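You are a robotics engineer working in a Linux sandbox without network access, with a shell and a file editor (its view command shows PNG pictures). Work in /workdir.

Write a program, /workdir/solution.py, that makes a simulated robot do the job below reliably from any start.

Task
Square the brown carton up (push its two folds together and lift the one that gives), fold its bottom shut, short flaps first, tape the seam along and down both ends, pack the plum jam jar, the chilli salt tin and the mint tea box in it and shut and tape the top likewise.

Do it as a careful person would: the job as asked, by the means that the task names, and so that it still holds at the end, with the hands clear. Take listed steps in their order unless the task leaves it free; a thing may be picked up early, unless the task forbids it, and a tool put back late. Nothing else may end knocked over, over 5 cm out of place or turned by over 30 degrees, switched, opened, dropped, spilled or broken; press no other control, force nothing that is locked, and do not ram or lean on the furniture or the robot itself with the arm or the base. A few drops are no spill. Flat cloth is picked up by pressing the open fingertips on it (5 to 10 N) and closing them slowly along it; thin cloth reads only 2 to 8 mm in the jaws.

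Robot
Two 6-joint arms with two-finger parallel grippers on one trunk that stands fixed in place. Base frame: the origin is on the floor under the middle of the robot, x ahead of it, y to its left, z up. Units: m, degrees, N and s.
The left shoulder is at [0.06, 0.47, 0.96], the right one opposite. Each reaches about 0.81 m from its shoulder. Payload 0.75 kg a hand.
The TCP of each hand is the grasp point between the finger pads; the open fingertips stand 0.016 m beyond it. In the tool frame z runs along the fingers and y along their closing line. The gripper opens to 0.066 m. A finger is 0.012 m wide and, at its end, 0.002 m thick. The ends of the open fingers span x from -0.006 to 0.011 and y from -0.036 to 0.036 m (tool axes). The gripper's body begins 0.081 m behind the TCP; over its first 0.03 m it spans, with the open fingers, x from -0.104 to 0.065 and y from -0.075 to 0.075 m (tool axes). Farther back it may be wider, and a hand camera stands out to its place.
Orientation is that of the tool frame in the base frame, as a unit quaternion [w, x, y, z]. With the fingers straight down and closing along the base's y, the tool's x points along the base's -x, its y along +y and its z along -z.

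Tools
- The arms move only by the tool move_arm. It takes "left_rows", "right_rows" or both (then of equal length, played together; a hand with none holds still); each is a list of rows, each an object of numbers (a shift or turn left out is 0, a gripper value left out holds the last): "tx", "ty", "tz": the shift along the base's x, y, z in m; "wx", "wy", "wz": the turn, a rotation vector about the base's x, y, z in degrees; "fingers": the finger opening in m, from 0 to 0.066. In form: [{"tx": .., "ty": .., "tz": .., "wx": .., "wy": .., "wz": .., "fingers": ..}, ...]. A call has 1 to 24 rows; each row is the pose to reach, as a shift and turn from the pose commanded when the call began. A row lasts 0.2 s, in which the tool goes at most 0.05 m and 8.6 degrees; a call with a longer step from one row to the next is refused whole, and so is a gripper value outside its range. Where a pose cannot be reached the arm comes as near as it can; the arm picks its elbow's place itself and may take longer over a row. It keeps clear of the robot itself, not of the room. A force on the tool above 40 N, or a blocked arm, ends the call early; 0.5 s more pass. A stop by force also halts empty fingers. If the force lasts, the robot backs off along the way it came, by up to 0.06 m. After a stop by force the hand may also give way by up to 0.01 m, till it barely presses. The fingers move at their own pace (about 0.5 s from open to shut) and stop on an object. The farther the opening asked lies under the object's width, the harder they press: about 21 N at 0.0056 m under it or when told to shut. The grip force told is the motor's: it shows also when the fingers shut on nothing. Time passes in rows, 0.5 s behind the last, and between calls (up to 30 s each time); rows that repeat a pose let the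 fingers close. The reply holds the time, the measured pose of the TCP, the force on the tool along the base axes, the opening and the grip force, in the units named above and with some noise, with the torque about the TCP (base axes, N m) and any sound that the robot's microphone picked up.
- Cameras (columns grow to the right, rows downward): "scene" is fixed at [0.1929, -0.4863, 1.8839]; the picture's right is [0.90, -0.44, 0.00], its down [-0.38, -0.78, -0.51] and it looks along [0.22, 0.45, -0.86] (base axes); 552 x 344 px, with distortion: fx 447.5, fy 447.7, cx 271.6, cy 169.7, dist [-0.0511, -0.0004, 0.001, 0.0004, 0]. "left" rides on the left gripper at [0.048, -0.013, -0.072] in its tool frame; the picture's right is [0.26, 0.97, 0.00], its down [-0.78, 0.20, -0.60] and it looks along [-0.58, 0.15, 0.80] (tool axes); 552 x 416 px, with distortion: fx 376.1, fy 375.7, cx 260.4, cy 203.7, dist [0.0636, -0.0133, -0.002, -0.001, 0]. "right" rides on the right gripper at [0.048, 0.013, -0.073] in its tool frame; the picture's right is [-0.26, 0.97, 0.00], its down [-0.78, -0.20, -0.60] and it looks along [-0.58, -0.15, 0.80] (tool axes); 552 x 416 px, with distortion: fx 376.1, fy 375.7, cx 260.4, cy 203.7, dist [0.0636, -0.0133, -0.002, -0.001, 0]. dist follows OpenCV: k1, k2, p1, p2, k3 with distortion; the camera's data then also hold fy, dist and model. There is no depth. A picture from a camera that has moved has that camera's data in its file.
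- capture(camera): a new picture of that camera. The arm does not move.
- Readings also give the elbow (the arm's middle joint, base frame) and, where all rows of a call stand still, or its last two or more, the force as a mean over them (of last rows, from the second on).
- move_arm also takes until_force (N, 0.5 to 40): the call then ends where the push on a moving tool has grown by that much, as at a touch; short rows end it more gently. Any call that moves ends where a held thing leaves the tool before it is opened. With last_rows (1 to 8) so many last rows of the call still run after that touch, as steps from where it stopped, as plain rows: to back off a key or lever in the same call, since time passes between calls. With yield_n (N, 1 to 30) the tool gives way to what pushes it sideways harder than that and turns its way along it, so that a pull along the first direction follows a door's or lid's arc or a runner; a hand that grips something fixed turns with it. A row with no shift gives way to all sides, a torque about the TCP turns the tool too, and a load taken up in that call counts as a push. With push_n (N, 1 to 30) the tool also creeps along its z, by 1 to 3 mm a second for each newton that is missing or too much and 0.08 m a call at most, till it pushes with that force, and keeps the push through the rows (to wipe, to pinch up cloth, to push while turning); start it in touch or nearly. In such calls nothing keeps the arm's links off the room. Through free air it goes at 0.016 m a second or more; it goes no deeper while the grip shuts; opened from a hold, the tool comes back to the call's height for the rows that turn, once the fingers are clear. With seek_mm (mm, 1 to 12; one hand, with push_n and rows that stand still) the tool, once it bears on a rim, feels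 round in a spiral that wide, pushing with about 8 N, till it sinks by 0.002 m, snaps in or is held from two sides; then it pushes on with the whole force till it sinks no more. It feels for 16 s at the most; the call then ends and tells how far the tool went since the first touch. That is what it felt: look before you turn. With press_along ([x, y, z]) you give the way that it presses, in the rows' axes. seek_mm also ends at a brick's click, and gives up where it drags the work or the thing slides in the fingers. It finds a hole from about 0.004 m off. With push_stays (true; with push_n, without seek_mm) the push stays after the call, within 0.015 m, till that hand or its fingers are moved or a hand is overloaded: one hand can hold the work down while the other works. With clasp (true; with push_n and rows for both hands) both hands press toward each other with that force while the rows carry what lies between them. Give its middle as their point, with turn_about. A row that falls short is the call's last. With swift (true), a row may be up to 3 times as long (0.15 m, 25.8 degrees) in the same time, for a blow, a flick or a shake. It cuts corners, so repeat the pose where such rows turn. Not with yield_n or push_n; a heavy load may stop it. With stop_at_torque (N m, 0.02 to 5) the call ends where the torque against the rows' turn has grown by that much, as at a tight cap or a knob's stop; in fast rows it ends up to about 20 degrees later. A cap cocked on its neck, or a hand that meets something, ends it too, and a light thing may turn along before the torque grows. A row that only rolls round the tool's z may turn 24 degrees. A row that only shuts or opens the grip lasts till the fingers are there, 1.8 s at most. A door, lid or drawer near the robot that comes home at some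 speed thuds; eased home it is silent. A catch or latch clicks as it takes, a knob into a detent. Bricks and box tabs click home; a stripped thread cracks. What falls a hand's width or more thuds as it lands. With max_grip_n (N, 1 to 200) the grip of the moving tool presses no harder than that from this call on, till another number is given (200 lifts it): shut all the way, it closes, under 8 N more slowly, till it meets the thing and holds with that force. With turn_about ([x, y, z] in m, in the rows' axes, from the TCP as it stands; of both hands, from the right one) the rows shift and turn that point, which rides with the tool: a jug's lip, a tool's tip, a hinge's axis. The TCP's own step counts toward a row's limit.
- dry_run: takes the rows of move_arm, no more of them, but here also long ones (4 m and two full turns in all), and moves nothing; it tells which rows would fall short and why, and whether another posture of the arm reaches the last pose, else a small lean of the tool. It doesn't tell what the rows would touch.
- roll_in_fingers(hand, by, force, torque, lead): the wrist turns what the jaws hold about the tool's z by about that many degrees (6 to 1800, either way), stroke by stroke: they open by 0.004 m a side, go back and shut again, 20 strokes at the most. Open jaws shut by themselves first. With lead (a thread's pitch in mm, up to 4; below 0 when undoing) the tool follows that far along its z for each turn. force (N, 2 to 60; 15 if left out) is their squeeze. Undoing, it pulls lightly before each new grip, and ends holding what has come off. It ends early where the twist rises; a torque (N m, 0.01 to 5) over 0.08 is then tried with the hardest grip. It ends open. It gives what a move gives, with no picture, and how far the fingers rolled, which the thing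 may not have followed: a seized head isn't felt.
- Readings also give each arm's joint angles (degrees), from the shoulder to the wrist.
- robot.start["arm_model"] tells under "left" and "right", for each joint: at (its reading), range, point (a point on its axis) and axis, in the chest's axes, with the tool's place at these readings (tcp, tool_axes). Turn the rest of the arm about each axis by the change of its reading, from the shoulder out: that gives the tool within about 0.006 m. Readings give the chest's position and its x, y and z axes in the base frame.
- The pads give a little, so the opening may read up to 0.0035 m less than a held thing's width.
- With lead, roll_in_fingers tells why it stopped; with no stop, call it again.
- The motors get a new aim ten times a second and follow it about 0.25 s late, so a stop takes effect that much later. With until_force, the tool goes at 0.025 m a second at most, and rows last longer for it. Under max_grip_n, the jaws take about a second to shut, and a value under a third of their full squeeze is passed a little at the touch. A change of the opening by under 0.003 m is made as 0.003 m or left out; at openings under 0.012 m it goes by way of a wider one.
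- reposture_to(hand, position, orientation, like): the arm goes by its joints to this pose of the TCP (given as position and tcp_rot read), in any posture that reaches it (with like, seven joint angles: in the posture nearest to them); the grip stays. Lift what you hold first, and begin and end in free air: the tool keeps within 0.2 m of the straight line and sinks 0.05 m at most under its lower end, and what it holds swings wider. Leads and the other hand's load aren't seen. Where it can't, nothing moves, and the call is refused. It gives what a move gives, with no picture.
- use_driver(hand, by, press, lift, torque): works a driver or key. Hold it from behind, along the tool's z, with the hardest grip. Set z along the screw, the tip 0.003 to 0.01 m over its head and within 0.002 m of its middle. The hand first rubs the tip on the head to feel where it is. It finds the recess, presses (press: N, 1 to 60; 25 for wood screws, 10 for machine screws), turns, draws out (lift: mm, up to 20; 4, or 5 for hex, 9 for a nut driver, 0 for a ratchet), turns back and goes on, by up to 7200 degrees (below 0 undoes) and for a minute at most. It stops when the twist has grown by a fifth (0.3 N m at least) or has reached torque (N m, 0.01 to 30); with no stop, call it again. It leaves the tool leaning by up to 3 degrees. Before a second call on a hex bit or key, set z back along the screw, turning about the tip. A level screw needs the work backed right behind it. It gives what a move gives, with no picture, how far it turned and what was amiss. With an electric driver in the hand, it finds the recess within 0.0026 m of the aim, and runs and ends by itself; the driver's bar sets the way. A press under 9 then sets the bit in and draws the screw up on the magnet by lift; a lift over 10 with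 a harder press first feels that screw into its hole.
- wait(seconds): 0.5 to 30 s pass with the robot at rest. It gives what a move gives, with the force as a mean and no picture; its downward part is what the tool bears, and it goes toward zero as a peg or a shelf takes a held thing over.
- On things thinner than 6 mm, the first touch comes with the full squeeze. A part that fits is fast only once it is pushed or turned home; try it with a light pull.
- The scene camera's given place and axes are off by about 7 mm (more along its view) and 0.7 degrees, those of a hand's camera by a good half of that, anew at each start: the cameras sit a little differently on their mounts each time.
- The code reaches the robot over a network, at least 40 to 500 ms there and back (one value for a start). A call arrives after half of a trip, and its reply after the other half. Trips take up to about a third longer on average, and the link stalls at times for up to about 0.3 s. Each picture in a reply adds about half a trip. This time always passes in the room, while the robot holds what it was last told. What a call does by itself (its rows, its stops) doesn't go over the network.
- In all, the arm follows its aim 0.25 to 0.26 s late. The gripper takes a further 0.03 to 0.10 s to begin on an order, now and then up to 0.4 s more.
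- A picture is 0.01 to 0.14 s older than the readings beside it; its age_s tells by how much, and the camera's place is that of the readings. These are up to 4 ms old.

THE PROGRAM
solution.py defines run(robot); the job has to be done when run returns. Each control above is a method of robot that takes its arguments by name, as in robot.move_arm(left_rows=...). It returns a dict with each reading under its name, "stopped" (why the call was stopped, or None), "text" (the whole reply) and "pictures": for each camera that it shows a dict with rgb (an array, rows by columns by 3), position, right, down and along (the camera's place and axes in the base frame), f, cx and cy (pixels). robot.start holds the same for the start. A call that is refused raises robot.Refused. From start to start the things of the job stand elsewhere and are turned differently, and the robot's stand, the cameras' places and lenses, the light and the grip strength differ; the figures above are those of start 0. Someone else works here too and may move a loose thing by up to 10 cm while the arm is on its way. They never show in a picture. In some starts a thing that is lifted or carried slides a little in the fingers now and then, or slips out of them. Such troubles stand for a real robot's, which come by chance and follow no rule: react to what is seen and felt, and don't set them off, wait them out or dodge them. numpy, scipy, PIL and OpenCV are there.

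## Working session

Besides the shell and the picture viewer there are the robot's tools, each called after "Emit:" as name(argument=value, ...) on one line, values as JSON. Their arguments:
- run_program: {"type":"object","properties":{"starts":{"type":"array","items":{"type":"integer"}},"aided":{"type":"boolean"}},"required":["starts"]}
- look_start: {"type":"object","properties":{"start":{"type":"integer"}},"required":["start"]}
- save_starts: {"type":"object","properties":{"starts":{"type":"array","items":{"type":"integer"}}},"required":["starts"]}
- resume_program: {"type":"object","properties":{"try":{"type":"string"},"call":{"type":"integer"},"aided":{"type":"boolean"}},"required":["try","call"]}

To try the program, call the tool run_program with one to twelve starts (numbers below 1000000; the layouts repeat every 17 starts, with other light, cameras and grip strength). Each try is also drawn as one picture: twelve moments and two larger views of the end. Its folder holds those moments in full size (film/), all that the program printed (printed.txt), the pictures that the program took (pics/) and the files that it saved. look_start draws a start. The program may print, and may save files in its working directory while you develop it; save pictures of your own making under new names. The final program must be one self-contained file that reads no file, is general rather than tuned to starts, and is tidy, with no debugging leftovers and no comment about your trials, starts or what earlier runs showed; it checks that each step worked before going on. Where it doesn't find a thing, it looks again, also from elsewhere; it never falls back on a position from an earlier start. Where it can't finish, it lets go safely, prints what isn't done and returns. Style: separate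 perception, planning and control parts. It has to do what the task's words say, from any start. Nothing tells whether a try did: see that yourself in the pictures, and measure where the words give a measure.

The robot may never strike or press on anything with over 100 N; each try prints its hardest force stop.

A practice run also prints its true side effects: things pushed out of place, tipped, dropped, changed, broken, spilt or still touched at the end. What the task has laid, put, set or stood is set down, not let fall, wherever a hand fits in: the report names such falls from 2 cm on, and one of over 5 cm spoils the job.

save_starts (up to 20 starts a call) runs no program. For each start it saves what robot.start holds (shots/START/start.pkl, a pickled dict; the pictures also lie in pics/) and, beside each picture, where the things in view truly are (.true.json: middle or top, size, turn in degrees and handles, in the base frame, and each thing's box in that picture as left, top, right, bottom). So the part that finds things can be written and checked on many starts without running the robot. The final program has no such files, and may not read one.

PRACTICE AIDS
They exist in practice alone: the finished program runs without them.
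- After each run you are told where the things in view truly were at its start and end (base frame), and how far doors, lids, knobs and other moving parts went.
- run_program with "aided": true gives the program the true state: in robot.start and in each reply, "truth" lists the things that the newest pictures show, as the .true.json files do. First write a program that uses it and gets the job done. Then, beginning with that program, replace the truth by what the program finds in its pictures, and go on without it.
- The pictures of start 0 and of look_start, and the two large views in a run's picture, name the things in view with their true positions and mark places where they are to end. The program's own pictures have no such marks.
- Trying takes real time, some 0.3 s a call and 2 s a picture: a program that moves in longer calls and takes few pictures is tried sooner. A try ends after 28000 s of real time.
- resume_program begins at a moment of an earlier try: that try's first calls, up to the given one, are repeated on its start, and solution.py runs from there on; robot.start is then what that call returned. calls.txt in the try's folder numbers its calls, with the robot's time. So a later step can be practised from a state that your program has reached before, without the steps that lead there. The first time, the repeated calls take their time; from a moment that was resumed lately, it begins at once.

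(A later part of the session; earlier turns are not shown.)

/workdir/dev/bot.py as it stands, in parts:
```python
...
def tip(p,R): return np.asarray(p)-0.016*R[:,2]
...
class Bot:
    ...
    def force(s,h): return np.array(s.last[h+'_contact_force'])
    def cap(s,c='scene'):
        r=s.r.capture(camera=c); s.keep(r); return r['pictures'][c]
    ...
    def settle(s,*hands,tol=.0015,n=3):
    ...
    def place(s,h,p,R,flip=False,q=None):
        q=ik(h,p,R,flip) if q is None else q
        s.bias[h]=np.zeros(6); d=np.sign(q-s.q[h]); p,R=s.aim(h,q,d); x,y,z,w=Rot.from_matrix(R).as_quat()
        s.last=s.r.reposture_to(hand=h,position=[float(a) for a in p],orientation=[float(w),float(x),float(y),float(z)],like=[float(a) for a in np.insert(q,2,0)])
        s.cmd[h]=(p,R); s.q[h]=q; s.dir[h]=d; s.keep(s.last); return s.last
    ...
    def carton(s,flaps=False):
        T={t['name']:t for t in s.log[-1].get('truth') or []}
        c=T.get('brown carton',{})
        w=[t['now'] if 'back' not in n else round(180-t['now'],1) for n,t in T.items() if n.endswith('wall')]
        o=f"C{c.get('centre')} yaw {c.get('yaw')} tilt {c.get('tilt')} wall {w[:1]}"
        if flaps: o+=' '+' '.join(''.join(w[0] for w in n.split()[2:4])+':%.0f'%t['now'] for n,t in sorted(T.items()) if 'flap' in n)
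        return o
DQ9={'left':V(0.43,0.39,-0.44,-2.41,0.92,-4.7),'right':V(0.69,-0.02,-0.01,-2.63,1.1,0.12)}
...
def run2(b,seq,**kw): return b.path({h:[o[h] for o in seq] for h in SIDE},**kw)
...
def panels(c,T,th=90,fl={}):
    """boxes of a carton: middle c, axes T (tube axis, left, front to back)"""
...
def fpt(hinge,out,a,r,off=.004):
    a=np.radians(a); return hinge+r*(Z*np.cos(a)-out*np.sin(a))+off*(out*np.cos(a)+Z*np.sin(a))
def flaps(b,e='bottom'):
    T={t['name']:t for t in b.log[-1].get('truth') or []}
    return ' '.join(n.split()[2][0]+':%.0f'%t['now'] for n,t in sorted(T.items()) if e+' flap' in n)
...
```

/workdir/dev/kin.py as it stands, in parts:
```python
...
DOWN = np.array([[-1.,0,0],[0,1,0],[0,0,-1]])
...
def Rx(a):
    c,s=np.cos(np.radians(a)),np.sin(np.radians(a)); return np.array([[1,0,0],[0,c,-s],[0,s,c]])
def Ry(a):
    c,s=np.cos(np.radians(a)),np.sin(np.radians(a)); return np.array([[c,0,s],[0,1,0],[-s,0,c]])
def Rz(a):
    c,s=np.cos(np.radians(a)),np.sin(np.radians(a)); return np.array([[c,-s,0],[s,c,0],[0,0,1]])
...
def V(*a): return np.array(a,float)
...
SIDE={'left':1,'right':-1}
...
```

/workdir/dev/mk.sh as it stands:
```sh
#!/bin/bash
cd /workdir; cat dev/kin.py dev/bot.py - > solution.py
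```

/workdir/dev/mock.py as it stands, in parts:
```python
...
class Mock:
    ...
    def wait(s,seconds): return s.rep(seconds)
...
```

View /workdir/tmp/m.png

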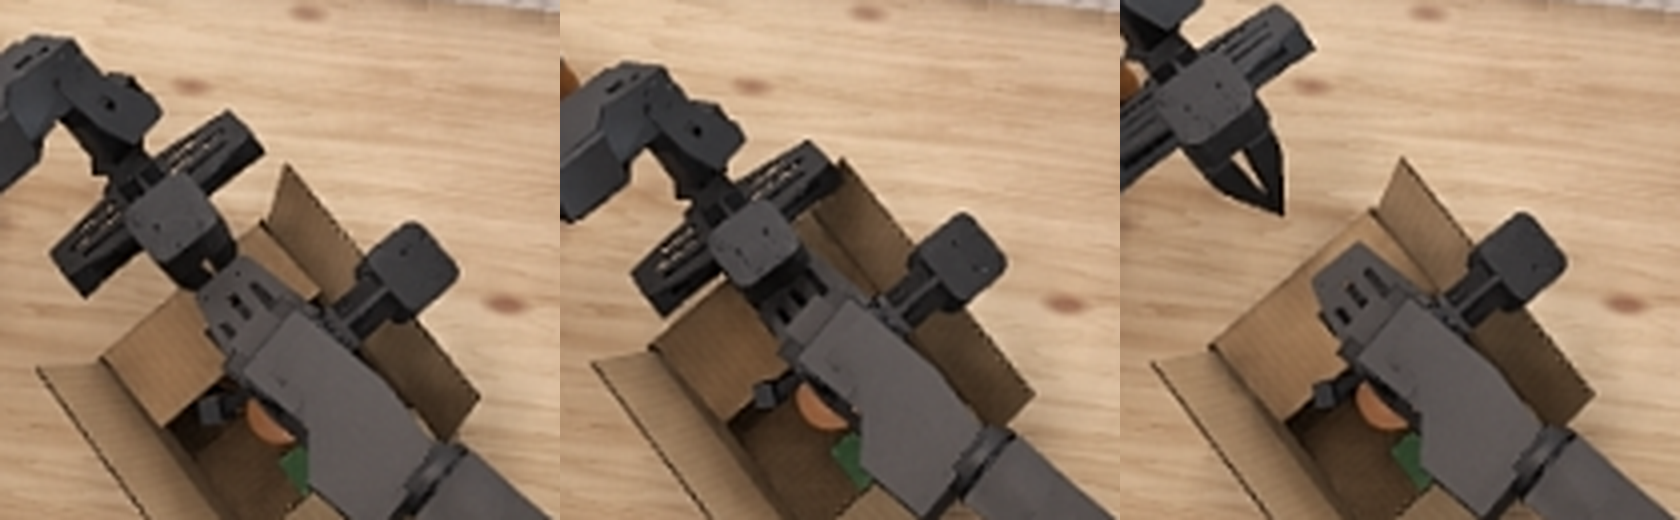

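```bash
cd /workdir; dev/mk.sh <<'EOF'
@guarded
def run(robot,S):
    b=S['b']=Bot(robot,DQ9,'054_start9'); b.f={L:.066,R:0.066}
    c=V(.371,.044,.7905); A=Rz(-42); shut=dict(lt=90,rt=90,ft=90,bt=90); W=lambda *a:c+A@V(*a)
    b.obst=panels(c,A@Ry(90),fl=shut|dict(lb=-24,rb=-24,fb=-22,bb=-22))
    def sf(a,r=.052,off=.002,up=0):
        o={}
        for h in SIDE:
            s=SIDE[h]; Rr=A@Rx(-s*np.interp(a,[0,90,120,170],[28,18,14,0]))@Ry(-6)@DOWN; o[h]=(tip(fpt(W(0,s*.107,.0445+up),A@V(0,s,0),a,r,off),Rr),Rr,0)
        return o
    o=sf(-25,.055,.025,.04)
    for h in SIDE: b.place(h,*o[h][:2])
    run2(b,[o,sf(-25,.052,.014)]); b.settle(L,R); b.obst=[]
    def tell(t): b.cap(); print(t,flaps(b,'top'),b.carton()[:36],[(A.T@b.force(h)).round() for h in SIDE])
    run2(b,[sf(k) for k in np.linspace(-25,108,10)],speed=.015); tell('down')
    for w in (0,10,20,30,60,120):
        while w>0: b.wait(min(w,30)); w-=30
        tell('held'); run2(b,[sf(k) for k in (90,70,50)],speed=.03); tell('  free')
        run2(b,[sf(k) for k in (70,90,108)],speed=.03)
    run2(b,[sf(k) for k in (90,70,50)],speed=.03); b.wait(20); tell('later')
EOF
python3 dev/mock.py 9 054
```

```text
MOCK: t=510 line 401 close l-finger-lb:4 r-finger-rb:4
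MOCK: t=514 line 403 close l-r-hands:13
MOCK: t=517 line 407 close l-r-hands:13
MOCK: t=529 line 407 close l-r-hands:13
MOCK: t=552 line 407 close l-r-hands:13
MOCK: t=584 line 407 close l-r-hands:13
MOCK: t=646 line 407 close l-r-hands:13
MOCK: t=768 line 407 close l-r-hands:13
mock done, t=790
```

Emit:
resume_program(try="054_start9", call=290, aided=true)

```text
start 9: the program ran to its end; ended at 819 s after 42 calls; force stops 0; side effects: none; picture: runs/056_start9/film.png
truly, at the start (base frame, m): brown carton middle [0.415, 0.07, 0.742], turned -90.0 degrees; plum jam jar middle [0.583, -0.303, 0.775], turned 97.0 degrees; brown carton inside top [0.372, 0.07, 0.818], turned -90.0 degrees; chilli salt tin middle [0.494, -0.313, 0.77], turned 97.0 degrees; mint tea box middle [0.404, -0.324, 0.777], turned 97.0 degrees; brown carton left bottom flap middle [0.332, 0.1, 0.748], turned to 0.0 degrees (shut 90.0, open 0.0); brown carton front bottom flap middle [0.328, 0.07, 0.742], turned to 0.0 degrees (shut 90.0, open 0.0); brown carton left wall middle [0.415, 0.1, 0.748], turned to 2.0 degrees (shut 90.0, open 0.0); pantry tray middle [0.494, -0.313, 0.746], turned 97.0 degrees; brown carton right wall middle [0.414, -0.11, 0.744], turned to 2.0 degrees (shut 90.0, open 0.0); brown carton left top flap middle [0.497, 0.1, 0.748], turned to 0.0 degrees (shut 90.0, open 0.0); brown carton front top flap middle [0.501, 0.07, 0.742], turned to 0.0 degrees (shut 90.0, open 0.0); brown carton back wall middle [0.414, -0.08, 0.751], turned to 178.0 degrees (shut 90.0, open 0.0); brown carton back bottom flap middle [0.328, -0.08, 0.751], turned to 0.0 degrees (shut 90.0, open 0.0); brown carton back top flap middle [0.501, -0.08, 0.751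], turned to 0.0 degrees (shut 90.0, open 0.0); red tape gun middle [0.456, 0.35, 0.769], turned 0.0 degrees
truly, at the end (base frame, m): brown carton middle [0.43, -0.006, 0.79], turned -132.0 degrees; plum jam jar middle [0.416, 0.092, 0.778], turned 137.0 degrees; chilli salt tin middle [0.374, 0.043, 0.769], turned 137.0 degrees; brown carton right top flap middle [0.321, -0.009, 0.852], turned to 62.5 degrees (shut 90.0, open 0.0); brown carton left top flap middle [0.421, 0.096, 0.85], turned to 65.6 degrees (shut 90.0, open 0.0); brown carton right wall middle [0.299, -0.035, 0.79], turned to 87.5 degrees (shut 90.0, open 0.0); brown carton left wall middle [0.443, 0.123, 0.79], turned to 87.5 degrees (shut 90.0, open 0.0); brown carton front top flap middle [0.441, -0.016, 0.873], turned to -23.5 degrees (shut 90.0, open 0.0); brown carton back top flap middle [0.302, 0.103, 0.874], turned to -21.3 degrees (shut 90.0, open 0.0); brown carton left bottom flap middle [0.418, 0.094, 0.745], turned to 89.7 degrees (shut 90.0, open 0.0); brown carton back wall middle [0.312, 0.093, 0.79], turned to 92.5 degrees (shut 90.0, open 0.0); brown carton front bottom flap middle [0.402, 0.02, 0.742], turned to 90.0 degrees (shut 90.0, open 0.0); brown carton back bottom flap middle [0.34, 0.068, 0.742], turned to 90.0 degrees (shut 90.0, open 0.0); red tape gun middle [0.455, 0.348, 0.769], turned 0.0 degrees; pantry tray middle [0.494, -0.313, 0.746], turned 97.0 degrees; leaflet middle [0.805, 0.05, 0.873], turned -90.0 degrees
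truly, parts that move: brown carton left bottom flap turns from 90 (shut) to 0 (open) degrees: 0 at the start, 0 to 89.9 on the way, 89.7 at the end; brown carton front bottom flap turns from 90 (shut) to 0 (open) degrees: 0 at the start, 0 to 90.2 on the way, 90 at the end; brown carton left wall turns from 90 (shut) to 0 (open) degrees: 2 at the start, 2 to 87.5 on the way, 87.5 at the end; brown carton right wall turns from 90 (shut) to 0 (open) degrees: 2 at the start, 2 to 87.5 on the way, 87.5 at the end; brown carton left top flap turns from 90 (shut) to 0 (open) degrees: 0 at the start, -25.1 to 109.8 on the way, 65.6 at the end; brown carton front top flap turns from 90 (shut) to 0 (open) degrees: 0 at the start, -23.6 to 0 on the way, -23.5 at the end; brown carton back wall turns from 90 (shut) to 0 (open) degrees: 178 at the start, 92.5 to 178 on the way, 92.5 at the end; brown carton back bottom flap turns from 90 (shut) to 0 (open) degrees: 0 at the start, 0 to 90.2 on the way, 90 at the end
down b:-21 f:-24 l:106 r:102 C[0.43, -0.006, 0.79] yaw -133.0 til [array([1., 1., 4.]), array([ 1., -6.,  4.])]
held b:-21 f:-24 l:107 r:102 C[0.43, -0.006, 0.79] yaw -133.0 til [array([1., 1., 4.]), array([ 1., -6.,  4.])]
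  free b:-21 f:-24 l:57 r:55 C[0.43, -0.006, 0.79] yaw -133.0 til [array([-0., -0., -2.]), array([-1.,  4.,  0.])]
held b:-21 f:-24 l:106 r:102 C[0.43, -0.006, 0.79] yaw -133.0 til [array([1., 2., 5.]), array([-0., -3.,  4.])]
  free b:-21 f:-24 l:63 r:60 C[0.43, -0.006, 0.79] yaw -133.0 til [array([-0., -0., -2.]), array([-2.,  3., -1.])]
held b:-21 f:-24 l:107 r:103 C[0.43, -0.006, 0.79] yaw -133.0 til [array([1., 1., 3.]), array([-1., -3.,  2.])]
  free b:-21 f:-24 l:64 r:61 C[0.43, -0.006, 0.79] yaw -133.0 til [array([ 1., -0., -1.]), array([-1.,  3., -1.])]
held b:-21 f:-24 l:109 r:103 C[0.43, -0.006, 0.79] yaw -133.0 til [array([1., 0., 4.]), array([-1., -2.,  4.])]
  free b:-21 f:-24 l:65 r:61 C[0.43, -0.006, 0.79] yaw -132.0 til [array([ 0.,  0., -1.]), array([-1.,  5., -1.])]
held b:-21 f:-24 l:110 r:104 C[0.43, -0.006, 0.79] yaw -132.0 til [array([1., 0., 5.]), array([-0., -1.,  4.])]
  free b:-21 f:-24 l:66 r:62 C[0.43, -0.006, 0.79] yaw -132.0 til [array([ 0.,  0., -2.]), array([-1.,  4., -0.])]
held b:-21 f:-24 l:110 r:105 C[0.43, -0.006, 0.79] yaw -132.0 til [array([0., 2., 4.]), array([-0., -0.,  3.])]
  free b:-21 f:-24 l:66 r:62 C[0.43, -0.006, 0.79] yaw -132.0 til [array([ 1., -1., -2.]), array([-2.,  5., -1.])]
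later b:-21 f:-24 l:66 r:62 C[0.43, -0.006, 0.79] yaw -132.0 til [array([ 3.,  0., -1.]), array([-0.,  3., -1.])]
```

```bash
cd /workdir; ls; ls dev runs | head -120; wc -l dev/*.py
```

```text
dev
pics
runs
shots
solution.py
start0
tmp
dev:
ba.py
base0.py
bot.py
cal1.py
cal2.py
ev.py
fit3.py
fitk.py
gunreach.py
kin.py
load.py
mk.sh
mock.py
mont.py
vis.py

runs:
002_start1
003_start0
004_start0
005_start3
006_start3
007_start3
008_start3
009_start3
010_start3
011_start9
012_start9
013_start9
014_start9
015_start9
016_start9
017_start9
018_start9
019_start9
020_start9
021_start9
022_start9
023_start9
024_start9
025_start9
026_start9
027_start9
028_start9
029_start9
030_start9
031_start9
032_start9
033_start9
034_start9
035_start9
036_start9
037_start9
038_start9
039_start9
040_start9
041_start9
042_start9
043_start9
044_start9
045_start9
046_start9
047_start9
048_start9
049_start9
050_start9
051_start9
052_start9
053_start9
054_start9
055_start9
056_start9
   26 dev/ba.py
   32 dev/base0.py
  341 dev/bot.py
   60 dev/cal1.py
   25 dev/cal2.py
   18 dev/ev.py
   16 dev/fit3.py
   20 dev/fitk.py
   23 dev/gunreach.py
   47 dev/kin.py
   53 dev/load.py
   43 dev/mock.py
   17 dev/mont.py
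   25 dev/vis.py
  746 total
```

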